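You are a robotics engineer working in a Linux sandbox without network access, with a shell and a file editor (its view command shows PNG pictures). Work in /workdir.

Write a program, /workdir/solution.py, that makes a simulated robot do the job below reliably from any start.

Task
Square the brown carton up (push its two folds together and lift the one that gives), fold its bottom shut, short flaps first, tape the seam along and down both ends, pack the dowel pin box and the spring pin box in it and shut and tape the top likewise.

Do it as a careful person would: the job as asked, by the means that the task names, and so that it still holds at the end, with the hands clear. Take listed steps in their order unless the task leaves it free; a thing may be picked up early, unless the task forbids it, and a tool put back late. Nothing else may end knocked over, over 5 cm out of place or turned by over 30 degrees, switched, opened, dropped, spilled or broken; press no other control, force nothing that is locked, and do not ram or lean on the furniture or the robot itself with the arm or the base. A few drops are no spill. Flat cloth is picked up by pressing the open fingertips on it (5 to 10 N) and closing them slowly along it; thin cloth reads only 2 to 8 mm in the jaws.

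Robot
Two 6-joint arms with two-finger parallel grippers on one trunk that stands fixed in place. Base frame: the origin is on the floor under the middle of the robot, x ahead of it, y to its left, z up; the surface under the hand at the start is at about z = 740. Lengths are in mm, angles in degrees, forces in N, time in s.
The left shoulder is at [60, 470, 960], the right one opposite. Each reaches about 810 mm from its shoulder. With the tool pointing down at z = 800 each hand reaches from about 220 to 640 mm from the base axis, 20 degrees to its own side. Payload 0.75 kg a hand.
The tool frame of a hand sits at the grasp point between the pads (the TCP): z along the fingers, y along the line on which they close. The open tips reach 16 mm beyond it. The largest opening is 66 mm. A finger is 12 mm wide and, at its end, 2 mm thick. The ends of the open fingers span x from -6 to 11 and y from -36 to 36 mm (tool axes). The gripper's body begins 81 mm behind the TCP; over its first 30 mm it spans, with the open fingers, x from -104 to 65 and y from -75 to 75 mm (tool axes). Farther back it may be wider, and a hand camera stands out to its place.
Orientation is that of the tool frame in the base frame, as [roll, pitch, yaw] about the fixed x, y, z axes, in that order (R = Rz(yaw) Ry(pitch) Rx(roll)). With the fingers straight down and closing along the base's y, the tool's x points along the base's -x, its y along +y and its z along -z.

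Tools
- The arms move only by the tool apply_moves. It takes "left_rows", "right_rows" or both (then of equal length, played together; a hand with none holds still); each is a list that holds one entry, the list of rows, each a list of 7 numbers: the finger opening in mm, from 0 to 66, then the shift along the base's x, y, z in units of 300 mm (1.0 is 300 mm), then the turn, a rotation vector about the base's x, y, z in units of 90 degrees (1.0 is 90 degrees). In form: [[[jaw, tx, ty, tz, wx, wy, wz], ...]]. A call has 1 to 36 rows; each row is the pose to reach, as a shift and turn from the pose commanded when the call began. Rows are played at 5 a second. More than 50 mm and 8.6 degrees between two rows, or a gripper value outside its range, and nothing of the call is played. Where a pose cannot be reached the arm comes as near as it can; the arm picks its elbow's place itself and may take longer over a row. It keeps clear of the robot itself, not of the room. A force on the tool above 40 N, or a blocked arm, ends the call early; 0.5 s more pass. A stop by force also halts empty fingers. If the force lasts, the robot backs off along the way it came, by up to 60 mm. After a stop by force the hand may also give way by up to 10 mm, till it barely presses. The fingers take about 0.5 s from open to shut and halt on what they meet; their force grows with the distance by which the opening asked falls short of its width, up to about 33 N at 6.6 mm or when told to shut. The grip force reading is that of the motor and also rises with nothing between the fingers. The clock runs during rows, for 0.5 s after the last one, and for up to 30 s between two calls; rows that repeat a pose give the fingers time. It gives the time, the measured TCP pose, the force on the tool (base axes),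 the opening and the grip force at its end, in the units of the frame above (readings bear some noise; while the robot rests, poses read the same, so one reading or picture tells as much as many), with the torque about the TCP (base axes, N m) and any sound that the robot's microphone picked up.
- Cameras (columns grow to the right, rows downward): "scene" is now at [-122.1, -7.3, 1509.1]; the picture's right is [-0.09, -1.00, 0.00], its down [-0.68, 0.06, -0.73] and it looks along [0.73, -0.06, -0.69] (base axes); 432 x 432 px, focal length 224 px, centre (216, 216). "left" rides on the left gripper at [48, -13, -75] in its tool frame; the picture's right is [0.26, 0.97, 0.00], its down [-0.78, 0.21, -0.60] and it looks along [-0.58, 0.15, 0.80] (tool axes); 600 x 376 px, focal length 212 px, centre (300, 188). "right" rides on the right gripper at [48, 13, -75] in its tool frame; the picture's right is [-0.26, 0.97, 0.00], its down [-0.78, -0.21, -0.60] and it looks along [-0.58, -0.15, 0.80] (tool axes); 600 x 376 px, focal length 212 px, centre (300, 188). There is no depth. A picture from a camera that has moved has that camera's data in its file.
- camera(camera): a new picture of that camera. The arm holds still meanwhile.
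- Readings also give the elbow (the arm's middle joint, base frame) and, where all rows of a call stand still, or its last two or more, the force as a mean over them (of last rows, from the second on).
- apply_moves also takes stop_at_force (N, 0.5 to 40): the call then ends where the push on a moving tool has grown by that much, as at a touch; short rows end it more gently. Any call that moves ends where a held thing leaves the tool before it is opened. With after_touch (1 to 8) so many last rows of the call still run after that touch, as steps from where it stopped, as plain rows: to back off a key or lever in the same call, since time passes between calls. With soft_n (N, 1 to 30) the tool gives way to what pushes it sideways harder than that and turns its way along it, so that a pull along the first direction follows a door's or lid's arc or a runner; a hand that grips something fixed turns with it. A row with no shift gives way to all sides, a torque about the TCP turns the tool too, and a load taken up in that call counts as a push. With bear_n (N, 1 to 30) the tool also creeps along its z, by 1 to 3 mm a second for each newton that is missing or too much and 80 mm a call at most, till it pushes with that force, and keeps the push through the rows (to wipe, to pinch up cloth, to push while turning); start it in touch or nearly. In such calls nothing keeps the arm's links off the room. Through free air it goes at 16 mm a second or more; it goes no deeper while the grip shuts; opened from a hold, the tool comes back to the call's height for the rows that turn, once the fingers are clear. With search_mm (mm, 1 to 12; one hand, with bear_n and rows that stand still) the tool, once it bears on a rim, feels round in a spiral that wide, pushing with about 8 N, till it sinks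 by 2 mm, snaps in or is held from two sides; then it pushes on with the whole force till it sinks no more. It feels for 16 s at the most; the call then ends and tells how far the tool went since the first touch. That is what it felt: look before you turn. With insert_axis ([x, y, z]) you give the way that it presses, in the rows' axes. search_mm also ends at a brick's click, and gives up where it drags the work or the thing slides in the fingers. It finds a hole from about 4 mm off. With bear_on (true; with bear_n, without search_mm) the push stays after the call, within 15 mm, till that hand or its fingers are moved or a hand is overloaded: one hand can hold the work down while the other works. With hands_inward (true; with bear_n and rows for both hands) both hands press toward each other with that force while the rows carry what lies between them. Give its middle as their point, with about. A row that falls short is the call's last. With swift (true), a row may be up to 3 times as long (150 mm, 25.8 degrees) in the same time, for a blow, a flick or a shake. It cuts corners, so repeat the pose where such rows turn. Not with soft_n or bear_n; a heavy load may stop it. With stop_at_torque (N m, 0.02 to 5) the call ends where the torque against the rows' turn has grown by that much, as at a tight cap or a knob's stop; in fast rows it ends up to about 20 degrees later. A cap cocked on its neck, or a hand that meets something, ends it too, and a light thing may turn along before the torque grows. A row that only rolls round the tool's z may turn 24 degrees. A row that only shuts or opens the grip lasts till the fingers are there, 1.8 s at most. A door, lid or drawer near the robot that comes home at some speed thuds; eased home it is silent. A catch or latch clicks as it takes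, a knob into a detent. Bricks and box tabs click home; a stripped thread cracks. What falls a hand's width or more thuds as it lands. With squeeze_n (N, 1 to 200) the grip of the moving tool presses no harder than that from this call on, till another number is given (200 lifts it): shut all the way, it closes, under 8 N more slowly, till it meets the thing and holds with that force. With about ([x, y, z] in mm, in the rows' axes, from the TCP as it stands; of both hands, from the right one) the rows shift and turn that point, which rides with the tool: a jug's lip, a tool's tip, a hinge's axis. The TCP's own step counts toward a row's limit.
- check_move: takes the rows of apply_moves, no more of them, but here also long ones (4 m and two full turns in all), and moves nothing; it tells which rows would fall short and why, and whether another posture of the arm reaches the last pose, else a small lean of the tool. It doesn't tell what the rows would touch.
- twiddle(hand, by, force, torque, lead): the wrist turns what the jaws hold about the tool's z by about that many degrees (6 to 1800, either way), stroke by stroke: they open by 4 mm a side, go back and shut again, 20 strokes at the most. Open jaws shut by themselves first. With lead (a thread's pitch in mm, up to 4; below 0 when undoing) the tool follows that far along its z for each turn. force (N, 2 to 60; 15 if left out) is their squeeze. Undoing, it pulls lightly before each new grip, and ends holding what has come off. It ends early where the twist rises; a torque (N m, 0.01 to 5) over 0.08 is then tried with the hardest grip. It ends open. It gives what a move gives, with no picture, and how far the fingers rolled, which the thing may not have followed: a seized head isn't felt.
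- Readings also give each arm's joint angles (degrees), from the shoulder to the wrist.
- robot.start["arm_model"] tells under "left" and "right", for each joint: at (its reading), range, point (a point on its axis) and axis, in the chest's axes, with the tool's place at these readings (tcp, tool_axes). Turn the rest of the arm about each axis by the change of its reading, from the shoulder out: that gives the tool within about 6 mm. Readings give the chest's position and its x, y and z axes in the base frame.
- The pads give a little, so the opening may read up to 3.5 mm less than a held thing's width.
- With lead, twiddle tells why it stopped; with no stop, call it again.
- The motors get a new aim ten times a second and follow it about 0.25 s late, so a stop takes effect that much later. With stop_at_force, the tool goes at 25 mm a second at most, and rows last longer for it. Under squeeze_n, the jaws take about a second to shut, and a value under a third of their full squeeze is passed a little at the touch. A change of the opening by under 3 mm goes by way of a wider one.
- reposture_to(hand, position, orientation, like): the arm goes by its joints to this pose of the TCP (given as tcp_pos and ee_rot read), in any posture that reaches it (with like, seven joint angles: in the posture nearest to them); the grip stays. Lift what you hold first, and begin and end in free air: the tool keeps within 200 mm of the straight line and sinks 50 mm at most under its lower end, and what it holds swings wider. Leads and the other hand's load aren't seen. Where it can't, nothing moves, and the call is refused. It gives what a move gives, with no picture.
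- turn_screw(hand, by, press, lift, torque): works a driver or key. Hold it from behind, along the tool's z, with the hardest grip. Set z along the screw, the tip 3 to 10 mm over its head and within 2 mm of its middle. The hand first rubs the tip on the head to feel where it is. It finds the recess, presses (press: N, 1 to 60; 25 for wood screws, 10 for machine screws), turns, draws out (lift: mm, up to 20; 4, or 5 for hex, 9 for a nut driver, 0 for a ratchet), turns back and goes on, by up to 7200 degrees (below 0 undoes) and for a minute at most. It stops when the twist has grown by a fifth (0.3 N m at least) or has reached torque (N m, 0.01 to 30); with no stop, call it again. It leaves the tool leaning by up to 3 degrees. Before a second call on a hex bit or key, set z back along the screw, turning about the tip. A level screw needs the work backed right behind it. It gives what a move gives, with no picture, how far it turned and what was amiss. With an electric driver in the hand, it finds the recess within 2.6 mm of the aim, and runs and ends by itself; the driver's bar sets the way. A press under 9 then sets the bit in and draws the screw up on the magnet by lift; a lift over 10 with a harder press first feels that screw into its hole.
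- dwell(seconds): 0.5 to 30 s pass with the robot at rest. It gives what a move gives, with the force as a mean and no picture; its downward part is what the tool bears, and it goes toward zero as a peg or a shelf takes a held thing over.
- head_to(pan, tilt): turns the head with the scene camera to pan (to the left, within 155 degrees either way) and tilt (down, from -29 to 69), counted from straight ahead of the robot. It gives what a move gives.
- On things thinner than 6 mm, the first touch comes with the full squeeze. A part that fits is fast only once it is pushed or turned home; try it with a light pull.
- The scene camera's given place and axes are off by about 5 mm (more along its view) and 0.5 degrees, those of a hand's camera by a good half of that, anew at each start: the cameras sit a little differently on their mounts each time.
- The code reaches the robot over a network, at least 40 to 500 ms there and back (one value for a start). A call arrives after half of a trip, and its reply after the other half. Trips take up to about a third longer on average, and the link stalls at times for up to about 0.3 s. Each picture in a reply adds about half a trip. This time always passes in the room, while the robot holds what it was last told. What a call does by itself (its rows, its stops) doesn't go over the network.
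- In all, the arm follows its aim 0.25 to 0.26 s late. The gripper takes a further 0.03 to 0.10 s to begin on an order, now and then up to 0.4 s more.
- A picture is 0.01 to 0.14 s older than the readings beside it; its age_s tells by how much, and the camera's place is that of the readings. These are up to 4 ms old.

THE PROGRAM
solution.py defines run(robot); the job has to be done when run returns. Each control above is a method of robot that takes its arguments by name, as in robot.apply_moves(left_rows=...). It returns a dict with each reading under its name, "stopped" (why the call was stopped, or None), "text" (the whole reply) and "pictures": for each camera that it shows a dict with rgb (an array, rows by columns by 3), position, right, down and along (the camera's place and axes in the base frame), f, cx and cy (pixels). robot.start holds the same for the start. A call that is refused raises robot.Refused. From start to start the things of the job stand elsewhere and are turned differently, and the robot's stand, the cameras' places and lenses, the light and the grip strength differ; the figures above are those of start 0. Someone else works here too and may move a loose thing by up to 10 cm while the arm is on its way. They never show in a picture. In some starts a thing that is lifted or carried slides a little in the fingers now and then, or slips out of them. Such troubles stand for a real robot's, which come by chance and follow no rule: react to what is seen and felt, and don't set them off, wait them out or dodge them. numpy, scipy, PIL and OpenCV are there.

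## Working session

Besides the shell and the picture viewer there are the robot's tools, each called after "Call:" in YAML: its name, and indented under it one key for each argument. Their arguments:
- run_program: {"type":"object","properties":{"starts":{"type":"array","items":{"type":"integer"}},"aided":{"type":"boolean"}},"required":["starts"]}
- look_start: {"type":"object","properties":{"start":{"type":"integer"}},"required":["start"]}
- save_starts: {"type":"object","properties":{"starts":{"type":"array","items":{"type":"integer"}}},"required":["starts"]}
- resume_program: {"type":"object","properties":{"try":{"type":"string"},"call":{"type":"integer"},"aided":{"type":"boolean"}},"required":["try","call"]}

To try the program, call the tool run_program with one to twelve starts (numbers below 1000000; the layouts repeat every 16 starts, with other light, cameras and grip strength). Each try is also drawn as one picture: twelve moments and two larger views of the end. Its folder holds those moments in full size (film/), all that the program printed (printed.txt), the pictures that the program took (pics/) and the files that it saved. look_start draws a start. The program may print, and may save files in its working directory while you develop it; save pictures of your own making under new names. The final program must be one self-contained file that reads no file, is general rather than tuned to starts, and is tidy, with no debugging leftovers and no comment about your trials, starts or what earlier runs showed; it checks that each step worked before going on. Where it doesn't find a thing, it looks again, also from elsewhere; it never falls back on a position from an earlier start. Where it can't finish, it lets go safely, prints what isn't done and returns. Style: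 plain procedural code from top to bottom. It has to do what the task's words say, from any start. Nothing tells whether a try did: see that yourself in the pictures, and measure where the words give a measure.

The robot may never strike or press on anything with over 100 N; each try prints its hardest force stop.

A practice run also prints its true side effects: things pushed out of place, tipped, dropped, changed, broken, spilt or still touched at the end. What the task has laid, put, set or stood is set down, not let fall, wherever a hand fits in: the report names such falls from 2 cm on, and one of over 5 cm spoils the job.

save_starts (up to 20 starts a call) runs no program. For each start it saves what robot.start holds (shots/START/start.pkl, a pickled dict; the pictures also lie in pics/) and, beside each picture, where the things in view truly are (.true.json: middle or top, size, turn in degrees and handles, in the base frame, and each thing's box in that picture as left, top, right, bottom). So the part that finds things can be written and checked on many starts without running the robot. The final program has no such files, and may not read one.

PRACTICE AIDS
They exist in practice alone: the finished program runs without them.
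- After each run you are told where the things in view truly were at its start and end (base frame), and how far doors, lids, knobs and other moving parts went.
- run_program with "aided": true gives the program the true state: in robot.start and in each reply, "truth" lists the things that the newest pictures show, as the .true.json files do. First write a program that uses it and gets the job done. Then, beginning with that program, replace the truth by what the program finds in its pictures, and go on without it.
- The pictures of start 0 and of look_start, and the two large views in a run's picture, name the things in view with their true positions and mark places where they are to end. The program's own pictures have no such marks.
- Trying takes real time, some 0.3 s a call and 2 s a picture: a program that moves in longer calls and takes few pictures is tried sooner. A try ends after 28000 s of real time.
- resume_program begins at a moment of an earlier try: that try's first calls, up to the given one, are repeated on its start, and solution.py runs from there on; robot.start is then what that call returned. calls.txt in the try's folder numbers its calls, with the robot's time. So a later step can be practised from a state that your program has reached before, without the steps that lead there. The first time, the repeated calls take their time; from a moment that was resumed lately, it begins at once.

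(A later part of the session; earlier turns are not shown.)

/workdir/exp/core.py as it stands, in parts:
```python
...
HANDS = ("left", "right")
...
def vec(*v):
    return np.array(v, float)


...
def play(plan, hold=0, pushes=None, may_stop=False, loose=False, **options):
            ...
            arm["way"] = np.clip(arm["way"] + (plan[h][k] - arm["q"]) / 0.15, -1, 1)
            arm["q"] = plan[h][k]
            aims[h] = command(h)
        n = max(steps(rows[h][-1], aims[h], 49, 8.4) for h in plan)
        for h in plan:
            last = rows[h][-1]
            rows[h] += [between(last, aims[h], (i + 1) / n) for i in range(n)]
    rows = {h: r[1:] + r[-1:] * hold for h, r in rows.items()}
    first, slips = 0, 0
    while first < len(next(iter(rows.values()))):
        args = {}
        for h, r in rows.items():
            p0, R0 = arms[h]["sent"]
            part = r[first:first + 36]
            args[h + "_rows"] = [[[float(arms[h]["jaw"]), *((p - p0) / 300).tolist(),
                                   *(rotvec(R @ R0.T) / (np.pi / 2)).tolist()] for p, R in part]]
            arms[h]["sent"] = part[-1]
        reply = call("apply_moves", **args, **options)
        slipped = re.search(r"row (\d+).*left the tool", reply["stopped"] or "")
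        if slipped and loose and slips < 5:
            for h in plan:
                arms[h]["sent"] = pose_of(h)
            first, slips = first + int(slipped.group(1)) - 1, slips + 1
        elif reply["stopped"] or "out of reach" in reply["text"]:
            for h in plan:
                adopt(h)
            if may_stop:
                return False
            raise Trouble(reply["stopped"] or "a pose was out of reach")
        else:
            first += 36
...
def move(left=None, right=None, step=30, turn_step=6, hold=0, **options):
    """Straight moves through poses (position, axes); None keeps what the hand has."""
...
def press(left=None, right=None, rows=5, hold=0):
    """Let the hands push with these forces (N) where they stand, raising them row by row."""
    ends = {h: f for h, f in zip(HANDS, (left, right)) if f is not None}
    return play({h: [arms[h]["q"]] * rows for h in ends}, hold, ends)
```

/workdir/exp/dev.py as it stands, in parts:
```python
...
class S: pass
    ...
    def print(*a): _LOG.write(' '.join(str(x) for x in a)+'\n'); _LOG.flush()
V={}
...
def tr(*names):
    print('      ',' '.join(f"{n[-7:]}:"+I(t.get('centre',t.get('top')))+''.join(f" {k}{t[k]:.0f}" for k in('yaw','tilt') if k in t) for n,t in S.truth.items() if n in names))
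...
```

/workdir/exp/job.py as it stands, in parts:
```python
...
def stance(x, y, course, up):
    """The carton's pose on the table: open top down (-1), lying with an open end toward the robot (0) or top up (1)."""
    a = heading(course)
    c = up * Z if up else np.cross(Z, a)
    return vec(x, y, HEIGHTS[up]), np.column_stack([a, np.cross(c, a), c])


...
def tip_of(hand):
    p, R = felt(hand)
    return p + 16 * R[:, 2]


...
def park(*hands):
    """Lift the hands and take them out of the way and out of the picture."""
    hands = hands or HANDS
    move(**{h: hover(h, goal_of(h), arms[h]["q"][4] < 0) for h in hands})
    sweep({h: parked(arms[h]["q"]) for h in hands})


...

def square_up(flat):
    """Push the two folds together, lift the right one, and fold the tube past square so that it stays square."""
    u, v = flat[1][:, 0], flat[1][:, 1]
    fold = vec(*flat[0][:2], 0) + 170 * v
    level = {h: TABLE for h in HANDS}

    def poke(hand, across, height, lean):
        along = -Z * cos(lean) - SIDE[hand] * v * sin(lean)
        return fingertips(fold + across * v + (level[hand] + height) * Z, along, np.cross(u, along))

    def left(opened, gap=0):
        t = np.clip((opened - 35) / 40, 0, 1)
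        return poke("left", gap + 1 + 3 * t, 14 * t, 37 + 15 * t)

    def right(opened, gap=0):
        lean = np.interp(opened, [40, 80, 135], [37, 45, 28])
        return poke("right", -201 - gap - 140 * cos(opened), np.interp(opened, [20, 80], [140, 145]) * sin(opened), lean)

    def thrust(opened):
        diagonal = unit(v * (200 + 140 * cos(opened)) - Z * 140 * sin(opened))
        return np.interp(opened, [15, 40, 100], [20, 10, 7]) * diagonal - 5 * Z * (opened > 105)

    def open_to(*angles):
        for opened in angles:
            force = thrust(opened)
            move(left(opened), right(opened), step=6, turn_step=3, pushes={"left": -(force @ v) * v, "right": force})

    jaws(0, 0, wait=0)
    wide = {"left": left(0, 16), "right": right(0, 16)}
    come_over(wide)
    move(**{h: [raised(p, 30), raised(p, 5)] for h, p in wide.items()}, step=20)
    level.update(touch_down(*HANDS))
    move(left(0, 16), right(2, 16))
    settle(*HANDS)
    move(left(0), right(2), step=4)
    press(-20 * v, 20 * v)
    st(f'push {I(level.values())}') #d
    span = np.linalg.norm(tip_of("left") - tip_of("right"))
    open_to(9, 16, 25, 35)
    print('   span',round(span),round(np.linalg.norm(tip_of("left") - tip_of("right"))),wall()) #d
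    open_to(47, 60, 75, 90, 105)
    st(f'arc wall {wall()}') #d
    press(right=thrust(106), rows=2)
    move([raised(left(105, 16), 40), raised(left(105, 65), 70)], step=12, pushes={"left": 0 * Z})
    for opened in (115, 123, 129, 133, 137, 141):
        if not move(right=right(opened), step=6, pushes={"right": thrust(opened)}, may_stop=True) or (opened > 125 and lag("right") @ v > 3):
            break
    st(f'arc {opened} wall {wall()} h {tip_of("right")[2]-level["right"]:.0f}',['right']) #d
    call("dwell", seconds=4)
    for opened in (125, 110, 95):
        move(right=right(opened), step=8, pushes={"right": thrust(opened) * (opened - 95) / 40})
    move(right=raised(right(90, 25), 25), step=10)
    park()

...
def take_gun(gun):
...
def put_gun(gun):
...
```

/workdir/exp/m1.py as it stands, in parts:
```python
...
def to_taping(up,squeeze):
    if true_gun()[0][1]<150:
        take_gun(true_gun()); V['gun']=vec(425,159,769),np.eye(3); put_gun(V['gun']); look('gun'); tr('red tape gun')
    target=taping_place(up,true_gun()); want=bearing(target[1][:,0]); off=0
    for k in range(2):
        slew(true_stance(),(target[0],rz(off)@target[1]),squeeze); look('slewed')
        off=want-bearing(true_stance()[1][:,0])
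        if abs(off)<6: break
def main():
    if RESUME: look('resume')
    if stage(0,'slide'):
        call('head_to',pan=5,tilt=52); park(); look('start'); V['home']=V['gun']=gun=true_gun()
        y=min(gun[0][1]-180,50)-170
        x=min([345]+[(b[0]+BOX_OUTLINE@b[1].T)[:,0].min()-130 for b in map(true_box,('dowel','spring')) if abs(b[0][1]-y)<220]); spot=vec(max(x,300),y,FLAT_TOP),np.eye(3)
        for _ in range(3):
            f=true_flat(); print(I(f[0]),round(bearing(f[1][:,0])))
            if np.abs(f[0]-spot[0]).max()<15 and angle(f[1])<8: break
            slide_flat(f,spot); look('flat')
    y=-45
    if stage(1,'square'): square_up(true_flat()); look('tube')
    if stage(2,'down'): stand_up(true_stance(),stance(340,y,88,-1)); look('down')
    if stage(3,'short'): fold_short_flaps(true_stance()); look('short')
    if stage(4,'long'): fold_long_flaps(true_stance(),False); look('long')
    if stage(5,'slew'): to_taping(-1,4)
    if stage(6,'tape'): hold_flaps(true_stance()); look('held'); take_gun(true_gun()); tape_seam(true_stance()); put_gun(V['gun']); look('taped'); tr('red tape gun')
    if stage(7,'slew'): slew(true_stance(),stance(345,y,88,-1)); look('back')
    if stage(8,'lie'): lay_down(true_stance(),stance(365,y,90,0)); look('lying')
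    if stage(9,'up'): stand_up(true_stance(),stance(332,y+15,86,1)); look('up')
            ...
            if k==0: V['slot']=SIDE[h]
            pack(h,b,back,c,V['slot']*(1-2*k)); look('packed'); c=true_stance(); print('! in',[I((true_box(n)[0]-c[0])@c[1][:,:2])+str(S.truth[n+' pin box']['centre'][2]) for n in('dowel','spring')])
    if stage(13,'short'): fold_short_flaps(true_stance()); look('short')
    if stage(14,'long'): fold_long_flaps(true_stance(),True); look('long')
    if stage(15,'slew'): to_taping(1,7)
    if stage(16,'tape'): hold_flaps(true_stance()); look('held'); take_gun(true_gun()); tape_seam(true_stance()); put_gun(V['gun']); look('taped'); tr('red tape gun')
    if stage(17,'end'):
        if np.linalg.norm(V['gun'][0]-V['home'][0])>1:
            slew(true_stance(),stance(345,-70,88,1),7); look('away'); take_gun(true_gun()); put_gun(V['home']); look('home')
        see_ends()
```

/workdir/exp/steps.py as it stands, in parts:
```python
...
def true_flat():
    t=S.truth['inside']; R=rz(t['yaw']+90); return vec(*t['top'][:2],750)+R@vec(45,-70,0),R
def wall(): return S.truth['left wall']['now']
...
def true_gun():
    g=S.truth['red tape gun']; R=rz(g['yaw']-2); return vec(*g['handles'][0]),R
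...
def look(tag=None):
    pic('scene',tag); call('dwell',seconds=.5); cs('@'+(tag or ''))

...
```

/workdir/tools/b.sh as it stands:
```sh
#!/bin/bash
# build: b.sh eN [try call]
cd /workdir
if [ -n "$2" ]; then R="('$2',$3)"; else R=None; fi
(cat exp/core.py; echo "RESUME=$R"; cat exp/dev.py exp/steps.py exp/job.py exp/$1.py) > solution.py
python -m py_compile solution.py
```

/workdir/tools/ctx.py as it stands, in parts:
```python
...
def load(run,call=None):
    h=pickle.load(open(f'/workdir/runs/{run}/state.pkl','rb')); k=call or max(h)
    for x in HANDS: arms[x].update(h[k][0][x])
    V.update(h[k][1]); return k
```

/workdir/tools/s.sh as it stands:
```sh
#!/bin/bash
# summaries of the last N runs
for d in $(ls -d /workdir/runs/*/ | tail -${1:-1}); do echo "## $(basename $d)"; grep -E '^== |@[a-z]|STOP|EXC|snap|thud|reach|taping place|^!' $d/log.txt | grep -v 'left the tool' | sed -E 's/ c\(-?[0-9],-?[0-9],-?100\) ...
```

```bash
cd /workdir; tools/s.sh 4
```

```text
## 081_start1
|0@0 C(377,-110,747) a(0,100,0) c(100,0,0) th2 C(348,-229,746) a(2,100,0) c(100,-2,0) th2 |1@19 C(344,-163,814) a(3,100,0) c(100,-3,0) |2@56 C(330,-25,861) a(0,100,0) |3@76 C(323,-25,861) a(-1,100,0) |4@110 C(328,-17,861) a(8,100,0) bb=50 fb=53 |5@131 [136] STOP stopped in row 1 (left hand): the force on the tool passed its limit at 40 N (the readings EXC settle:play({h: [arms[h]["q"]] for h in off}) | play:ok=_play(*a,**k); mark(); return ok | play:raise Trouble(reply["stopped"] or "a pose was out of reach") <run_path>.Trouble: stopped in row 1 (l 
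## 081_start10
|0@0 C(398,-2,747) a(-19,98,0) c(98,19,0) th2 C(349,-116,747) a(-1,100,0) c(100,1,0) th2 |1@19 [38] STOP stopped in row 6 (right hand): the force on the tool passed its limit at 40 N (the reading EXC move:return play({h: p[1:] for h, p in plan.items()}, hold, **opt | play:ok=_play(*a,**k); mark(); return ok | play:raise Trouble(reply["stopped"] or "a pose was out of reach") <run_path>.Trouble: 
## 081_start3
|0@0 C(433,182,747) a(-49,87,0) c(87,49,0) th2 C(352,-114,747) a(-4,100,0) c(100,4,0) th2 |1@21 C(349,-50,814) a(-5,100,0) c(100,5,0) |2@58 C(334,-34,861) a(-2,100,0) |3@79 
## 081_start5
|0@0 C(376,-10,747) a(0,100,0) c(100,0,0) th2 C(347,-129,747) a(0,100,0) c(100,0,0) th2 |1@20 C(346,-65,814) a(1,100,0) c(100,-1,0) |2@54 C(332,-50,861) a(5,100,0) |3@74 C(323,-47,861) a(1,100,0) |4@109 C(323,-42,861) a(4,100,0) bb=50 bt=2 fb=53 |5@130 C(310,9,861) a(72,69,0) bb=50 fb=53 |6@152 C(313,7,861) a(72,69,0) bb=86 bt=3 ~snap C(309,9,861) a(70,71,0) |7@220 C(347,-45,861) a(1,100,0) |8@242 C(360,-45,813) a(6,100,0) c(-100,6,0) |9@270 C(329,-33,792) a(8,100,0) |10@290 C(346,-29,792) a(2,100,0) bt=-68 ft=-21 lt=-19 rt=-20 |11@313 ! spring (627,-136) r (545,-170) 32 ! spring (539,-174) r (539,-174) 49 C(346,-29,792) a(2,100,0) bt=-68 ft=-21 lt=-19 rt=-20 ! in ['(44,-239)757.0', '(-20,-5)763.0'] |12@351 ! dowel (586,10) l (500,110) -8 ! dowel (493,118) l (493,118) 22 C(339,-37,793) a(-7,100,0) bt=-67 ft=-18 lt=-17 rt=-20 ! in ['(37,-4)764.0', '(-22,-5)763.0'] |13@390 C(343,-38,792) a(-5,100,0) bt=-67 ft=-18 lt=85 |14@425 C(328,-38,792) a(-3,100,0) bt=42 ft=50 |15@447 C(308,24,792) a(75,66,0) bt=42 ft=50 |16@470 C(308,22,792) a(75,67,0) ~snap C(309,23,792) a(75,66,0) |17@536 
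```

```bash
cd /workdir; sed -n '/== 1 /,$p' runs/081_start10/log.txt | cut -c1-220; echo; sed -n '/== 3 /,$p' runs/081_start3/log.txt | cut -c1-220;  echo; sed -n '/== 5 /,$p' runs/081_start1/log.txt | cut -c1-220; tail -3 runs/081_start3/printed.txt; tail -4 runs/081_start3/calls.txt | cut -c1-200; grep -h -A2 ' push' runs/08[01]*/log.txt | grep -E 'push|span' | cut -c1-150
```

```text
== 1 square @19
[32] push (743,737): L (350,66,756) d(3,2,1) F(-10,30,8) R (357,-299,755) d(3,-2,0) F(-3,-21,0)
   span 346 343 2.0
   [38] STOP stopped in row 6 (right hand): the force on the tool passed its limit at 40 N (the reading
EXC move:return play({h: p[1:] for h, p in plan.items()}, hold, **opt | play:ok=_play(*a,**k); mark(); return ok | play:raise Trouble(reply["stopped"] or "a pose was out of reach") <run_path>.Trouble: stopped in row 6 (r

== 3 short @79
[88] short: L (341,107,906) d(1,-1,0) F(-6,6,2) R (346,-139,900) d(2,2,7) F(-5,-6,4)
      C(335,-35,865) a(-3,100,4) c(0,4,-100) th88 ft=2 rb=121
   [91] STOP stopped in row 2 (right hand): the held thing left the tool; the commanded pose is now the
   [93] STOP stopped in row 3 (right hand): the held thing left the tool; the commanded pose is now the
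   [94] STOP stopped in row 1 (right hand): the held thing left the tool; the commanded pose is now the
   [96] STOP stopped in row 3 (right hand): the held thing left the tool; the commanded pose is now the
   [97] STOP stopped in row 1 (right hand): the held thing left the tool; the commanded pose is now the
   [98] STOP stopped in row 1 (right hand): the held thing left the tool; the commanded pose is now the
   [99] STOP stopped in row 1 (right hand): the held thing left the tool; the commanded pose is now the
   [100] STOP stopped in row 1 (right hand): the held thing left the tool; the commanded pose is now the
   [101] STOP stopped in row 1 (right hand): the held thing left the tool; the commanded pose is now the
EXC move:return play({h: p[1:] for h, p in plan.items()}, hold, **opt | play:ok=_play(*a,**k); mark(); return ok | play:raise Trouble(reply["stopped"] or "a pose was out of reach") <run_path>.Trouble: stopped in row 1 (r

== 5 slew @131
   [136] STOP stopped in row 1 (left hand): the force on the tool passed its limit at 40 N (the readings
EXC settle:play({h: [arms[h]["q"]] for h in off}) | play:ok=_play(*a,**k); mark(); return ok | play:raise Trouble(reply["stopped"] or "a pose was out of reach") <run_path>.Trouble: stopped in row 1 (left hand): the force
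98 160.2 s apply_moves
99 161.4 s apply_moves
100 162.5 s apply_moves
101 163.7 s apply_moves
[32] push (742,735): L (354,-51,757) d(1,-1,1) F(-6,26,5) R (341,-411,753) d(0,0,1) F(7,-20,-4)
   span 342 326 35.4
[32] push (743,737): L (351,64,757) d(3,3,1) F(-8,28,9) R (351,-300,756) d(3,-1,2) F(0,-20,-1)
   span 346 328 36.6
[44] push (737,745): L (346,62,751) d(3,-1,2) F(-6,24,7) R (351,-297,764) d(2,1,1) F(-2,-18,-2)
   span 340 326 36.1
[30] push (742,741): L (308,62,757) d(2,-4,2) F(-5,23,6) R (322,-294,760) d(3,0,2) F(-2,-18,0)
   span 338 322 37.1
[30] push (743,743): L (358,52,758) d(1,1,1) F(-7,25,6) R (346,-308,762) d(1,2,1) F(-5,-18,0)
   span 341 326 35.4
[31] push (745,740): L (361,70,758) d(4,2,0) F(-7,28,8) R (342,-294,759) d(3,-2,2) F(-8,-21,3)
   span 346 329 35.4
[32] push (742,735): L (353,-48,757) d(1,1,2) F(-6,26,5) R (344,-408,753) d(-1,1,0) F(4,-17,-3)
   span 342 325 35.7
[32] push (743,737): L (350,66,756) d(3,2,1) F(-10,30,8) R (357,-299,755) d(3,-2,0) F(-3,-21,0)
   span 346 343 2.0
[34] push (738,736): L (348,66,752) d(2,-1,2) F(-10,27,6) R (360,-293,756) d(2,2,2) F(-6,-18,0)
   span 339 323 36.5
[31] push (743,743): L (349,51,758) d(2,0,2) F(-5,25,6) R (347,-309,761) d(0,0,0) F(-6,-18,-2)
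   span 341 326 35.0
```

```bash
cd /workdir
python - <<'E'
import pickle
for run,a,b in(('081_start3',87,102),('081_start5',83,106)):
  r=pickle.load(open(f'runs/{run}/reads.pkl','rb'))
  for k in range(a,b):
    x=r[k]; T=x['truth']; print(k,x['time_s'],x['right_tcp_pos'],x['right_opening'],x['right_grip_force'],'|',x['left_opening'],x['left_grip_force'],[T.get(s+' bottom flap',{}).get('now') for s in('right','left')],(x['stopped'] or '')[11:16])
E
```

```text
87 142.5 [345.3, -214.9, 946.1] 66.2 0.0 | 66.0 0.1 [0.1, -0.0] 
88 148.6 [346.1, -139.3, 900.2] 66.2 0.0 | 66.0 0.0 [121.3, 1.4] 
89 150.2 [345.2, -129.2, 898.3] 45.2 0.8 | 66.0 0.1 [128.5, 1.3] 
90 152.0 [344.3, -128.3, 898.0] 30.2 3.6 | 66.0 0.0 [132.1, 1.3] 
91 153.0 [344.0, -130.4, 897.0] 27.3 2.0 | 66.0 0.1 [140.0, 1.3] row 2
92 154.0 [344.4, -129.7, 901.4] 25.0 3.3 | 66.0 0.0 [139.0, 1.3] 
93 155.1 [344.9, -131.0, 902.1] 21.8 3.3 | 66.0 0.1 [139.6, 1.3] row 3
94 155.9 [345.1, -130.8, 902.1] 17.7 3.8 | 66.0 0.0 [145.1, 1.3] row 1
95 156.9 [345.2, -132.9, 901.9] 16.5 4.5 | 66.0 0.0 [147.0, 1.3] 
96 158.3 [346.1, -134.6, 903.8] 13.3 2.2 | 66.0 0.1 [153.4, 1.3] row 3
97 159.2 [346.3, -134.8, 904.0] 14.1 5.9 | 66.0 0.1 [150.3, 1.2] row 1
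98 160.2 [345.3, -135.6, 904.3] 12.7 2.4 | 66.0 0.0 [152.8, 1.2] row 1
99 161.4 [346.6, -134.4, 905.0] 14.2 5.5 | 66.0 0.0 [149.7, 1.1] row 1
100 162.5 [345.7, -135.2, 904.7] 12.8 2.3 | 66.0 0.1 [152.4, 1.1] row 1
101 163.7 [346.0, -134.7, 905.2] 13.7 5.2 | 66.0 0.0 [149.0, 1.1] row 1
83 150.1 [338.1, -148.2, 897.1] 45.4 0.8 | 65.9 0.0 [121.7, 0.0] 
84 151.4 [337.9, -146.8, 896.1] 35.0 2.0 | 65.9 0.0 [132.6, 0.0] row 3
85 152.3 [337.9, -146.3, 896.7] 32.4 2.8 | 65.9 0.0 [132.8, 0.0] 
86 153.8 [338.1, -148.5, 901.5] 25.0 3.8 | 65.9 0.0 [138.4, 0.8] row 3
87 154.7 [338.1, -148.7, 901.4] 25.0 3.7 | 65.9 0.1 [138.2, 0.8] 
88 155.8 [338.8, -151.3, 902.3] 20.8 0.8 | 65.9 0.0 [140.7, 1.4] row 3
89 157.2 [338.2, -151.8, 903.6] 17.7 4.4 | 65.9 0.1 [144.9, 1.4] 
90 158.3 [339.6, -153.8, 902.8] 14.1 3.5 | 65.9 0.4 [155.8, 1.6] row 2
91 160.0 [338.4, -154.1, 903.4] 12.1 5.1 | 65.9 0.1 [157.1, 1.3] 
92 163.7 [337.9, -153.6, 905.2] 13.4 6.1 | 65.9 0.0 [153.3, 1.3] 
93 166.1 [337.5, -152.9, 905.3] 24.7 0.6 | 65.9 0.0 [138.8, 1.3] 
94 168.0 [337.5, -152.9, 905.4] 24.7 0.7 | 65.9 0.1 [138.7, 1.3] 
95 174.0 [337.5, -152.3, 905.1] 24.4 1.5 | 65.9 0.1 [132.0, 104.9] 
96 175.8 [336.9, -151.4, 905.6] 24.0 1.0 | 45.0 0.0 [138.8, 116.2] 
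97 177.1 [336.6, -151.0, 905.6] 24.2 1.1 | 32.1 0.8 [140.2, 119.9] 
98 178.9 [336.6, -151.0, 905.7] 24.3 1.8 | 24.1 1.9 [138.7, 130.2] 
99 180.2 [336.6, -150.9, 905.7] 24.4 2.1 | 18.1 4.2 [138.1, 139.5] 
100 181.4 [336.6, -150.7, 905.5] 23.8 0.6 | 12.8 1.7 [134.7, 155.7] row 3
101 182.5 [335.9, -151.8, 905.5] 24.2 2.0 | 13.0 2.4 [136.3, 152.5] 
102 186.2 [336.8, -151.9, 905.9] 24.2 0.9 | 12.5 5.2 [140.5, 151.9] 
103 187.7 [336.8, -151.9, 906.1] 24.3 2.0 | 24.8 1.9 [139.7, 137.6] 
104 189.1 [338.0, -156.0, 901.7] 65.9 0.0 | 66.0 0.0 [119.7, 118.8] 
105 191.8 [337.5, -172.5, 1007.3] 65.9 0.0 | 66.0 0.0 [99.5, 98.3] 
```

```bash
cd /workdir; python - <<'E'
c=open('exp/core.py').read()
c=c.replace('first, slips = 0, 0\n','first = 0\n').replace('if slipped and loose and slips < 5:','if slipped and loose:').replace('first, slips = first + int(slipped.group(1)) - 1, slips + 1','first += int(slipped.group(1))')
open('exp/core.py','w').write(c)
j=open('exp/job.py').read()
j=j.replace('def square_up(flat):\n    """Push the two folds together, lift the right one, and fold the tube past square so that it stays square."""',
'def square_up(flat, force=20, poke_at=2):\n    """Push the two folds together, lift the right one, and fold the tube past square so that it stays square."""')
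j=j.replace('[15, 40, 100], [20, 10, 7]','[15, 40, 100], [force, 10, 7]').replace('right(2, 16))','right(poke_at, 16))').replace('move(left(0), right(2), step=4)\n    press(-20 * v, 20 * v)','move(left(0), right(poke_at), step=4)\n    press(-force * v, force * v)')
j=j.replace('''wall()) #d
    open_to(47''','''wall()) #d
    if np.linalg.norm(tip_of("left") - tip_of("right")) > span - 8:
        open_to(20, 3)
        move(left(0, 16), right(3, 16), step=6, pushes={h: 0 * Z for h in HANDS})
        park()
        return
    open_to(47''')
open('exp/job.py','w').write(j)
m=open('exp/m1.py').read()
m=m.replace('''    if true_gun()[0][1]<150:
        take_gun(true_gun()); V['gun']=vec(425,159,769),np.eye(3); put_gun(V['gun']); look('gun'); tr('red tape gun')
''','').replace('''        y=min(gun[0][1]-180,50)-170
''','''        if gun[0][1]<150:
            take_gun(gun); V['gun']=gun=vec(425,159,769),np.eye(3); put_gun(V['gun']); look('gun'); tr('red tape gun')
        y=min(gun[0][1]-180,50)-170
''').replace("square_up(true_flat()); look('tube')","""
        for a in((20,2),(25,1.5),(25,2.6),(20,2)):
            square_up(true_flat(),*a); look('tube')
            if wall()>45: break""").replace("stance(345,-70,88,1)","stance(345,-95,88,1)")
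open('exp/m1.py','w').write(m)
E
tools/b.sh m1; ls runs/081_start5/*.png | xargs -n1 basename | tr '\n' ' '; cat tools/mont.py tools/zoom.py
```

```text
00_start_scene.png 01_flat_scene.png 02_tube_scene.png 03_down_scene.png 04_short_scene.png 05_long_scene.png 06_slewed_scene.png 07_held_scene.png 08_gun_left.png 09_wait_scene.png 10_taped_scene.png 11_back_scene.png 12_lying_scene.png 13_up_scene.png 14_spread_scene.png 16_pre_right.png 17_enter_right.png 18_packed_scene.png 20_pre_left.png 21_enter_left.png 22_packed_scene.png 23_short_scene.png 24_long_scene.png 25_slewed_scene.png 26_held_scene.png 27_gun_left.png 28_wait_scene.png 29_taped_scene.png 30_end_left.png 31_end_right.png film.png import sys, numpy as np, cv2
def mont(files, cols, scale=1.0, out='view/m.png', labels=None, crop=None):
    ims=[]
    for i,f in enumerate(files):
        im=cv2.imread(f) if isinstance(f,str) else f
        if crop: im=im[crop[1]:crop[3],crop[0]:crop[2]]
        im=cv2.resize(im,None,fx=scale,fy=scale,interpolation=cv2.INTER_CUBIC if scale>1 else cv2.INTER_AREA)
        if labels: cv2.putText(im,str(labels[i]),(4,16),0,0.5,(0,255,255),1)
        ims.append(im)
    h=max(i.shape[0] for i in ims); w=max(i.shape[1] for i in ims)
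    rows=(len(ims)+cols-1)//cols
    M=np.zeros((rows*h,cols*w,3),np.uint8)
    for k,im in enumerate(ims):
        M[k//cols*h:k//cols*h+im.shape[0],k%cols*w:k%cols*w+im.shape[1]]=im
    cv2.imwrite(out,M)
if __name__=='__main__':
    import os
    mont(sys.argv[4:],int(sys.argv[2]),float(sys.argv[3]),sys.argv[1],labels=[os.path.basename(f) for f in sys.argv[4:]])
import sys,cv2,numpy as np,glob
# zoom.py run x0 y0 w h scale cols [pattern]
d=sys.argv[1] if sys.argv[1]!='-' else sorted(glob.glob('/workdir/runs/*/'))[-1]
x,y,w,h,s,c=[int(a) for a in sys.argv[2:8]]
F=sorted(glob.glob(d+'/'+(sys.argv[8] if len(sys.argv)>8 else '[0-9]*_scene.png'))); I=[]
for f in F:
    a=cv2.resize(cv2.imread(f)[y:y+h,x:x+w],None,fx=s,fy=s,interpolation=cv2.INTER_CUBIC); cv2.putText(a,f.split('/')[-1][:-4],(2,14),0,.5,(0,255,255)); I.append(a)
I+=[I[0]*0]*(-len(I)%c)
cv2.imwrite('/workdir/view/a.png',np.vstack([np.hstack(I[i:i+c]) for i in range(0,len(I),c)]))
```

Call:
run_program:
  starts: [1,3,10,12,15,9]
  aided: true

```text
start 1: the program ran to its end; ended at 426 s after 206 calls; force stops 1, the hardest at 40 N; side effects: pin carton front bottom is still touched; tape gun is still touched; pin carton back bottom is still touched; picture: runs/082_start1/film.png
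truly, at the start (base frame, mm): brown carton middle [377.0, -40.0, 742.0], turned -90.0 degrees; dowel pin box middle [626.0, -119.0, 757.0], turned 172.0 degrees; brown carton inside top [332.0, -40.0, 813.0], turned -90.0 degrees; spring pin box middle [625.0, -216.0, 757.0], turned -158.0 degrees; red tape gun middle [415.0, 139.0, 769.0], turned 2.0 degrees; brown carton left wall middle [376.0, -10.0, 748.0], turned to 2.0 degrees (shut 90.0, open 0.0); brown carton left bottom flap middle [294.0, -10.0, 748.0], turned to 0.0 degrees (shut 90.0, open 0.0); brown carton left top flap middle [459.0, -10.0, 748.0], turned to 0.0 degrees (shut 90.0, open 0.0); brown carton back wall middle [376.0, -180.0, 751.0], turned to 178.0 degrees (shut 90.0, open 0.0); brown carton front bottom flap middle [290.0, -40.0, 742.0], turned to 0.0 degrees (shut 90.0, open 0.0); brown carton back bottom flap middle [290.0, -180.0, 751.0], turned to 0.0 degrees (shut 90.0, open 0.0); brown carton back top flap middle [463.0, -180.0, 751.0], turned to 0.0 degrees (shut 90.0, open 0.0); brown carton front top flap middle [463.0, -40.0, 742.0], turned to 0.0 degrees (shut 90.0, open 0.0)
truly, at the end (base frame, mm): brown carton middle [275.0, 31.0, 861.0], turned -138.0 degrees; brown carton inside top [323.0, -23.0, 906.0], turned -138.0 degrees; spring pin box middle [625.0, -216.0, 757.0], turned -158.0 degrees; brown carton front bottom flap middle [299.0, 4.0, 913.0], turned to 89.1 degrees (shut 90.0, open 0.0); brown carton back bottom flap middle [342.0, -54.0, 914.0], turned to 87.5 degrees (shut 90.0, open 0.0); red tape gun middle [193.0, -148.0, 981.0], turned 59.0 degrees; brown carton right bottom flap middle [272.0, -70.0, 908.0], turned to 89.6 degrees (shut 90.0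, open 0.0); brown carton left wall middle [397.0, 43.0, 861.0], turned to 87.2 degrees (shut 90.0, open 0.0); brown carton back wall middle [366.0, -80.0, 861.0], turned to 92.8 degrees (shut 90.0, open 0.0); brown carton right wall middle [245.0, -93.0, 861.0], turned to 87.2 degrees (shut 90.0, open 0.0); brown carton front top flap middle [274.0, 32.0, 775.0], turned to -2.3 degrees (shut 90.0, open 0.0); brown carton left top flap middle [396.0, 43.0, 779.0], turned to 0.0 degrees (shut 90.0, open 0.0); brown carton back top flap middle [364.0, -78.0, 775.0], turned to 4.2 degrees (shut 90.0, open 0.0); brown carton right top flap middle [245.0, -93.0, 779.0], turned to -0.0 degrees (shut 90.0, open 0.0)
truly, parts that move: brown carton left wall turns from 90 (shut) to 0 (open) degrees: 2 at the start, 2 to 135 on the way, 87.2 at the end; brown carton left bottom flap turns from 90 (shut) to 0 (open) degrees: 0 at the start, 0 to 154.8 on the way, 90 at the end; brown carton left top flap turns from 90 (shut) to 0 (open) degrees: 0 at the start, 0 to 0 on the way, 0 at the end; brown carton back wall turns from 90 (shut) to 0 (open) degrees: 178 at the start, 45 to 178 on the way, 92.8 at the end; brown carton front bottom flap turns from 90 (shut) to 0 (open) degrees: 0 at the start, 0 to 90.4 on the way, 89.1 at the end; brown carton back bottom flap turns from 90 (shut) to 0 (open) degrees: 0 at the start, -8.1 to 90.4 on the way, 87.5 at the end; brown carton back top flap turns from 90 (shut) to 0 (open) degrees: 0 at the start, -0.2 to 5.1 on the way, 4.2 at the end; brown carton front top flap turns from 90 (shut) to 0 (open) degrees: 0 at the start, -3.2 to 3.7 on the way, -2.3 at the end

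start 3: the program ran to its end; ended at 818 s after 453 calls; force stops 1, the hardest at 42 N; side effects: pin carton right is still touched; picture: runs/082_start3/film.png
truly, at the start (base frame, mm): dowel pin box middle [632.0, 224.0, 757.0], turned 175.0 degrees; brown carton inside top [359.0, 222.0, 813.0], turned -61.0 degrees; spring pin box middle [548.0, -23.0, 757.0], turned 112.0 degrees; bronze bush middle [502.0, -732.0, 757.0], turned 90.0 degrees; feed unit base middle [562.0, -590.0, 803.0], turned -90.0 degrees; red tape gun middle [410.0, 440.0, 769.0], turned 2.0 degrees; short sleeve middle [562.0, -732.0, 763.0], turned 90.0 degrees; brown carton left top flap middle [456.0, 310.0, 748.0], turned to 0.0 degrees (shut 90.0, open 0.0); brown carton left wall middle [384.0, 270.0, 748.0], turned to 2.0 degrees (shut 90.0, open 0.0); feed roller middle [502.0, -788.0, 759.0], turned 90.0 degrees; short sleeve middle [562.0, -448.0, 763.0], turned 90.0 degrees; brown carton front top flap middle [474.0, 285.0, 742.0], turned to 0.0 degrees (shut 90.0, open 0.0); feed roller middle [502.0, -392.0, 759.0], turned 90.0 degrees; brown carton left bottom flap middle [312.0, 230.0, 748.0], turned to 0.0 degrees (shut 90.0, open 0.0); toothed pulley middle [622.0, -732.0, 755.0], turned 90.0 degrees; bronze bush middle [502.0, -844.0, 757.0], turned 90.0 degrees
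truly, at the end (base frame, mm): brown carton middle [391.0, -45.0, 792.0], turned -132.0 degrees; dowel pin box middle [347.0, 16.0, 763.0], turned 140.0 degrees; brown carton left top flap middle [381.0, 50.0, 840.0], turned to 88.1 degrees (shut 90.0, open 0.0); brown carton right wall middle [268.0, -75.0, 792.0], turned to 88.2 degrees (shut 90.0, open 0.0); brown carton right top flap middle [291.0, -47.0, 840.0], turned to 89.0 degrees (shut 90.0, open 0.0); brown carton left wall middle [404.0, 77.0, 792.0], turned to 88.2 degrees (shut 90.0, open 0.0); brown carton right bottom flap middle [291.0, -47.0, 745.0], turned to 89.7 degrees (shut 90.0, open 0.0); brown carton front top flap middle [370.0, -27.0, 866.0], turned to 49.9 degrees (shut 90.0, open 0.0); brown carton left bottom flap middle [381.0, 50.0, 745.0], turned to 89.7 degrees (shut 90.0, open 0.0); brown carton back top flap middle [300.0, 30.0, 868.0], turned to 46.6 degrees (shut 90.0, open 0.0); brown carton back wall middle [281.0, 48.0, 792.0], turned to 91.8 degrees (shut 90.0, open 0.0); brown carton back bottom flap middle [307.0, 24.0, 742.0], turned to 90.0 degrees (shut 90.0, open 0.0); brown carton front bottom flap middle [364.0, -21.0, 742.0], turned to 90.0 degrees (shut 90.0, open 0.0); red tape gun middle [406.0, 459.0, 769.0], turned 14.0 degrees; feed roller middle [502.0, -392.0, 759.0], turned 90.0 degrees; carton leaflet middle [838.0, 169.0, 873.0], turned -99.0 degrees
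truly, parts that move: brown carton left top flap turns from 90 (shut) to 0 (open) degrees: 0 at the start, -39 to 133.3 on the way, 88.1 at the end; brown carton left wall turns from 90 (shut) to 0 (open) degrees: 2 at the start, 2 to 135 on the way, 88.2 at the end; brown carton front top flap turns from 90 (shut) to 0 (open) degrees: 0 at the start, -37.2 to 90.4 on the way, 49.9 at the end; brown carton left bottom flap turns from 90 (shut) to 0 (open) degrees: 0 at the start, 0 to 135.6 on the way, 89.7 at the end; brown carton front bottom flap turns from 90 (shut) to 0 (open) degrees: 0 at the start, -1.2 to 90.5 on the way, 90 at the end; brown carton back top flap turns from 90 (shut) to 0 (open) degrees: 0 at the start, -105.4 to 90.4 on the way, 46.6 at the end; brown carton back wall turns from 90 (shut) to 0 (open) degrees: 178 at the start, 45 to 178 on the way, 91.8 at the end; brown carton back bottom flap turns from 90 (shut) to 0 (open) degrees: 0 at the start, -7.6 to 90.4 on the way, 90 at the end

start 10: the program ran to its end; ended at 1089 s after 524 calls; force stops 0; side effects: none; picture: runs/082_start10/film.png
truly, at the start (base frame, mm): brown carton middle [385.0, 67.0, 742.0], turned -79.0 degrees; dowel pin box middle [638.0, 197.0, 757.0], turned 149.0 degrees; brown carton inside top [341.0, 59.0, 813.0], turned -79.0 degrees; spring pin box middle [631.0, 62.0, 757.0], turned -71.0 degrees; brown carton back bottom flap middle [327.0, -87.0, 751.0], turned to 0.0 degrees (shut 90.0, open 0.0); brown carton back wall middle [411.0, -70.0, 751.0], turned to 178.0 degrees (shut 90.0, open 0.0); brown carton back top flap middle [496.0, -54.0, 751.0], turned to 0.0 degrees (shut 90.0, open 0.0); brown carton front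 bottom flap middle [300.0, 51.0, 742.0], turned to 0.0 degrees (shut 90.0, open 0.0); brown carton left bottom flap middle [298.0, 81.0, 748.0], turned to 0.0 degrees (shut 90.0, open 0.0); red tape gun middle [430.0, 336.0, 769.0], turned 0.0 degrees; brown carton left wall middle [379.0, 97.0, 748.0], turned to 2.0 degrees (shut 90.0, open 0.0); brown carton front top flap middle [470.0, 83.0, 742.0], turned to 0.0 degrees (shut 90.0, open 0.0); brown carton left top flap middle [460.0, 112.0, 748.0], turned to 0.0 degrees (shut 90.0, open 0.0); bronze bush middle [502.0, -436.0, 757.0], turned 90.0 degrees
truly, at the end (base frame, mm): brown carton left top flap middle [351.0, 74.0, 839.0], turned to 90.0 degrees (shut 90.0, open 0.0); brown carton back top flap middle [275.0, 55.0, 843.0], turned to 90.2 degrees (shut 90.0, open 0.0); brown carton front top flap middle [327.0, 5.0, 843.0], turned to 90.3 degrees (shut 90.0, open 0.0); brown carton left wall middle [376.0, 99.0, 792.0], turned to 88.0 degrees (shut 90.0, open 0.0); brown carton right top flap middle [251.0, -14.0, 839.0], turned to 90.7 degrees (shut 90.0, open 0.0); brown carton back wall middle [251.0, 82.0, 792.0], turned to 92.0 degrees (shut 90.0, open 0.0); red tape gun middle [442.0, 338.0, 769.0], turned -2.0 degrees; brown carton right wall middle [226.0, -38.0, 792.0], turned to 88.0 degrees (shut 90.0, open 0.0)
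truly, parts that move: brown carton back bottom flap turns from 90 (shut) to 0 (open) degrees: 0 at the start, -5.9 to 90.5 on the way, 90 at the end; brown carton back wall turns from 90 (shut) to 0 (open) degrees: 178 at the start, 45 to 178 on the way, 92 at the end; brown carton back top flap turns from 90 (shut) to 0 (open) degrees: 0 at the start, -116.1 to 90.4 on the way, 90.2 at the end; brown carton front bottom flap turns from 90 (shut) to 0 (open) degrees: 0 at the start, -1.9 to 90.5 on the way, 90 at the end; brown carton left bottom flap turns from 90 (shut) to 0 (open) degrees: 0 at the start, 0 to 156.7 on the way, 89.7 at the end; brown carton left wall turns from 90 (shut) to 0 (open) degrees: 2 at the start, 2 to 135 on the way, 88 at the end; brown carton front top flap turns from 90 (shut) to 0 (open) degrees: 0 at the start, -39.6 to 90.4 on the way, 90.3 at the end; brown carton left top flap turns from 90 (shut) to 0 (open) degrees: 0 at the start, -37.5 to 150.5 on the way, 90 at the end

start 12: the program ran to its end; ended at 1040 s after 517 calls; force stops 0; side effects: none; picture: runs/082_start12/film.png
truly, at the start (base frame, mm): brown carton middle [359.0, 224.0, 742.0], turned -72.0 degrees; dowel pin box middle [608.0, 69.0, 757.0], turned 130.0 degrees; brown carton inside top [316.0, 210.0, 813.0], turned -72.0 degrees; spring pin box middle [575.0, 235.0, 757.0], turned 94.0 degrees; feed unit base middle [562.0, -590.0, 803.0], turned -90.0 degrees; bronze bush middle [502.0, -732.0, 757.0], turned 90.0 degrees; bronze bush middle [502.0, -448.0, 757.0], turned 90.0 degrees; red tape gun middle [415.0, 439.0, 769.0], turned 2.0 degrees; short sleeve middle [562.0, -732.0, 763.0], turned 90.0 degrees; feed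 roller middle [502.0, -392.0, 759.0], turned 90.0 degrees; feed roller middle [562.0, -788.0, 759.0], turned 90.0 degrees; feed roller middle [562.0, -392.0, 759.0], turned 90.0 degrees; toothed pulley middle [622.0, -732.0, 755.0], turned 90.0 degrees; bronze bush middle [502.0, -844.0, 757.0], turned 90.0 degrees; bronze bush middle [502.0, -336.0, 757.0], turned 90.0 degrees; roller shaft middle [682.0, -732.0, 815.0], turned 90.0 degrees
truly, at the end (base frame, mm): brown carton middle [378.0, -40.0, 792.0], turned -136.0 degrees; brown carton left top flap middle [374.0, 54.0, 839.0], turned to 90.0 degrees (shut 90.0, open 0.0); brown carton back top flap middle [298.0, 33.0, 843.0], turned to 90.2 degrees (shut 90.0, open 0.0); brown carton front top flap middle [353.0, -14.0, 843.0], turned to 90.3 degrees (shut 90.0, open 0.0); brown carton left wall middle [399.0, 80.0, 792.0], turned to 87.2 degrees (shut 90.0, open 0.0); brown carton back wall middle [274.0, 59.0, 792.0], turned to 92.8 degrees (shut 90.0, open 0.0)
truly, parts that move: brown carton left top flap turns from 90 (shut) to 0 (open) degrees: 0 at the start, -37 to 137.8 on the way, 90 at the end; brown carton left wall turns from 90 (shut) to 0 (open) degrees: 2 at the start, 2 to 132.7 on the way, 87.2 at the end; brown carton front top flap turns from 90 (shut) to 0 (open) degrees: 0 at the start, -33.9 to 90.4 on the way, 90.3 at the end; brown carton left bottom flap turns from 90 (shut) to 0 (open) degrees: 0 at the start, 0 to 144 on the way, 89.7 at the end; brown carton front bottom flap turns from 90 (shut) to 0 (open) degrees: 0 at the start, -1.5 to 90.5 on the way, 90 at the end; brown carton back top flap turns from 90 (shut) to 0 (open) degrees: 0 at the start, -103.1 to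 90.4 on the way, 90.2 at the end; brown carton back wall turns from 90 (shut) to 0 (open) degrees: 178 at the start, 47.3 to 178 on the way, 92.8 at the end; brown carton back bottom flap turns from 90 (shut) to 0 (open) degrees: 0 at the start, -8.1 to 90.5 on the way, 90 at the end

start 15: the program ran to its end; ended at 578 s after 294 calls; force stops 0; side effects: none; picture: runs/082_start15/film.png
truly, at the start (base frame, mm): dowel pin box middle [588.0, 194.0, 757.0], turned -9.0 degrees; brown carton inside top [343.0, 121.0, 813.0], turned -56.0 degrees; spring pin box middle [557.0, -144.0, 757.0], turned 173.0 degrees; brown carton back bottom flap middle [386.0, -18.0, 751.0], turned to 0.0 degrees (shut 90.0, open 0.0); red tape gun middle [452.0, 336.0, 769.0], turned -1.0 degrees; brown carton left top flap middle [432.0, 217.0, 748.0], turned to 0.0 degrees (shut 90.0, open 0.0); brown carton back wall middle [458.0, 30.0, 751.0], turned to 178.0 degrees (shut 90.0, open 0.0); brown carton front top flap middle [452.0, 194.0, 742.0], turned to 0.0 degrees (shut 90.0, open 0.0); brown carton left wall middle [363.0, 171.0, 748.0], turned to 2.0 degrees (shut 90.0, open 0.0); brown carton front bottom flap middle [308.0, 98.0, 742.0], turned to 0.0 degrees (shut 90.0, open 0.0); brown carton left bottom flap middle [295.0, 125.0, 748.0], turned to 0.0 degrees (shut 90.0, open 0.0); brown carton back top flap middle [530.0, 78.0, 751.0], turned to 0.0 degrees (shut 90.0, open 0.0)
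truly, at the end (base frame, mm): brown carton middle [401.0, -39.0, 792.0], turned -96.0 degrees; dowel pin box middle [588.0, 194.0, 757.0], turned -9.0 degrees; brown carton inside top [330.0, -31.0, 748.0], turned -96.0 degrees; spring pin box middle [557.0, -144.0, 757.0], turned 173.0 degrees; brown carton front top flap middle [402.0, -39.0, 879.0], turned to -1.4 degrees (shut 90.0, open 0.0); brown carton back top flap middle [258.0, -28.0, 879.0], turned to 0.8 degrees (shut 90.0, open 0.0); brown carton left top flap middle [341.0, 79.0, 873.0], turned to -19.0 degrees (shut 90.0, open 0.0); brown carton right top flap middle [318.0, -147.0, 873.0], turned to -19.1 degrees (shut 90.0, open 0.0); brown carton back wall middle [258.0, -28.0, 793.0], turned to 92.0 degrees (shut 90.0, open 0.0); brown carton right wall middle [319.0, -135.0, 792.0], turned to 88.0 degrees (shut 90.0, open 0.0); brown carton left wall middle [340.0, 68.0, 792.0], turned to 88.0 degrees (shut 90.0, open 0.0); brown carton front bottom flap middle [365.0, -35.0, 742.0], turned to 90.1 degrees (shut 90.0, open 0.0); brown carton back bottom flap middle [293.0, -32.0, 742.0], turned to 89.9 degrees (shut 90.0, open 0.0); brown carton right bottom flap middle [321.0, -99.0, 746.0], turned to 90.1 degrees (shut 90.0, open 0.0); brown carton left bottom flap middle [337.0, 32.0, 746.0], turned to 89.8 degrees (shut 90.0, open 0.0); red tape gun middle [456.0, 339.0, 769.0], turned -2.0 degrees
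truly, parts that move: brown carton back bottom flap turns from 90 (shut) to 0 (open) degrees: 0 at the start, -8.2 to 90.4 on the way, 89.9 at the end; brown carton left top flap turns from 90 (shut) to 0 (open) degrees: 0 at the start, -39.3 to 0 on the way, -19 at the end; brown carton back wall turns from 90 (shut) to 0 (open) degrees: 178 at the start, 45 to 178 on the way, 92 at the end; brown carton front top flap turns from 90 (shut) to 0 (open) degrees: 0 at the start, -4.8 to 3.9 on the way, -1.4 at the end; brown carton left wall turns from 90 (shut) to 0 (open) degrees: 2 at the start, 2 to 135 on the way, 88 at the end; brown carton front bottom flap turns from 90 (shut) to 0 (open) degrees: 0 at the start, -0.2 to 90.5 on the way, 90.1 at the end; brown carton left bottom flap turns from 90 (shut) to 0 (open) degrees: 0 at the start, 0 to 133.9 on the way, 89.8 at the end; brown carton back top flap turns from 90 (shut) to 0 (open) degrees: 0 at the start, -0.4 to 6.8 on the way, 0.8 at the end

start 9: the program ran to its end; ended at 96 s after 59 calls; force stops 0; side effects: none; picture: runs/082_start9/film.png
truly, at the start (base frame, mm): dowel pin box middle [655.0, 101.0, 757.0], turned -58.0 degrees; brown carton inside top [383.0, 110.0, 813.0], turned -103.0 degrees; spring pin box middle [597.0, -150.0, 757.0], turned -152.0 degrees; brown carton back wall middle [396.0, -37.0, 751.0], turned to 178.0 degrees (shut 90.0, open 0.0); brown carton back bottom flap middle [312.0, -18.0, 751.0], turned to 0.0 degrees (shut 90.0, open 0.0); brown carton left bottom flap middle [353.0, 147.0, 748.0], turned to 0.0 degrees (shut 90.0, open 0.0); brown carton back top flap middle [480.0, -56.0, 751.0], turned to 0.0 degrees (shut 90.0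, open 0.0); brown carton front bottom flap middle [342.0, 119.0, 742.0], turned to 0.0 degrees (shut 90.0, open 0.0); brown carton left wall middle [433.0, 129.0, 748.0], turned to 2.0 degrees (shut 90.0, open 0.0); red tape gun middle [465.0, 339.0, 769.0], turned 2.0 degrees; brown carton left top flap middle [514.0, 111.0, 748.0], turned to 0.0 degrees (shut 90.0, open 0.0)
truly, at the end (base frame, mm): brown carton middle [342.0, -52.0, 742.0], turned -89.0 degrees; dowel pin box middle [655.0, 101.0, 757.0], turned -58.0 degrees; spring pin box middle [597.0, -150.0, 757.0], turned -152.0 degrees; brown carton back top flap middle [429.0, -49.0, 885.0], turned to 0.0 degrees (shut 90.0, open 0.0); brown carton back wall middle [342.0, -50.0, 885.0], turned to 89.3 degrees (shut 90.0, open 0.0); brown carton right top flap middle [427.0, -151.0, 814.0], turned to -0.0 degrees (shut 90.0, open 0.0); brown carton back bottom flap middle [256.0, -52.0, 885.0], turned to 0.0 degrees (shut 90.0, open 0.0); brown carton left top flap middle [423.0, 52.0, 814.0], turned to 0.0 degrees (shut 90.0, open 0.0); brown carton right bottom flap middle [262.0, -154.0, 814.0], turned to 0.1 degrees (shut 90.0, open 0.0); brown carton left wall middle [341.0, 51.0, 814.0], turned to 90.7 degrees (shut 90.0, open 0.0)
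truly, parts that move: brown carton back wall turns from 90 (shut) to 0 (open) degrees: 178 at the start, 45 to 178 on the way, 89.3 at the end; brown carton back bottom flap turns from 90 (shut) to 0 (open) degrees: 0 at the start, 0 to 0 on the way, 0 at the end; brown carton left bottom flap turns from 90 (shut) to 0 (open) degrees: 0 at the start, 0 to 0 on the way, 0 at the end; brown carton back top flap turns from 90 (shut) to 0 (open) degrees: 0 at the start, 0 to 0 on the way, 0 at the end; brown carton front bottom flap turns from 90 (shut) to 0 (open) degrees: 0 at the start, 0 to 0.2 on the way, 0.1 at the end; brown carton left wall turns from 90 (shut) to 0 (open) degrees: 2 at the start, 2 to 135 on the way, 90.7 at the end; brown carton left top flap turns from 90 (shut) to 0 (open) degrees: 0 at the start, 0 to 0 on the way, 0 at the end; brown carton right bottom flap turns from 90 (shut) to 0 (open) degrees: 0.1 at the start, 0.1 to 0.1 on the way, 0.1 at the end
```

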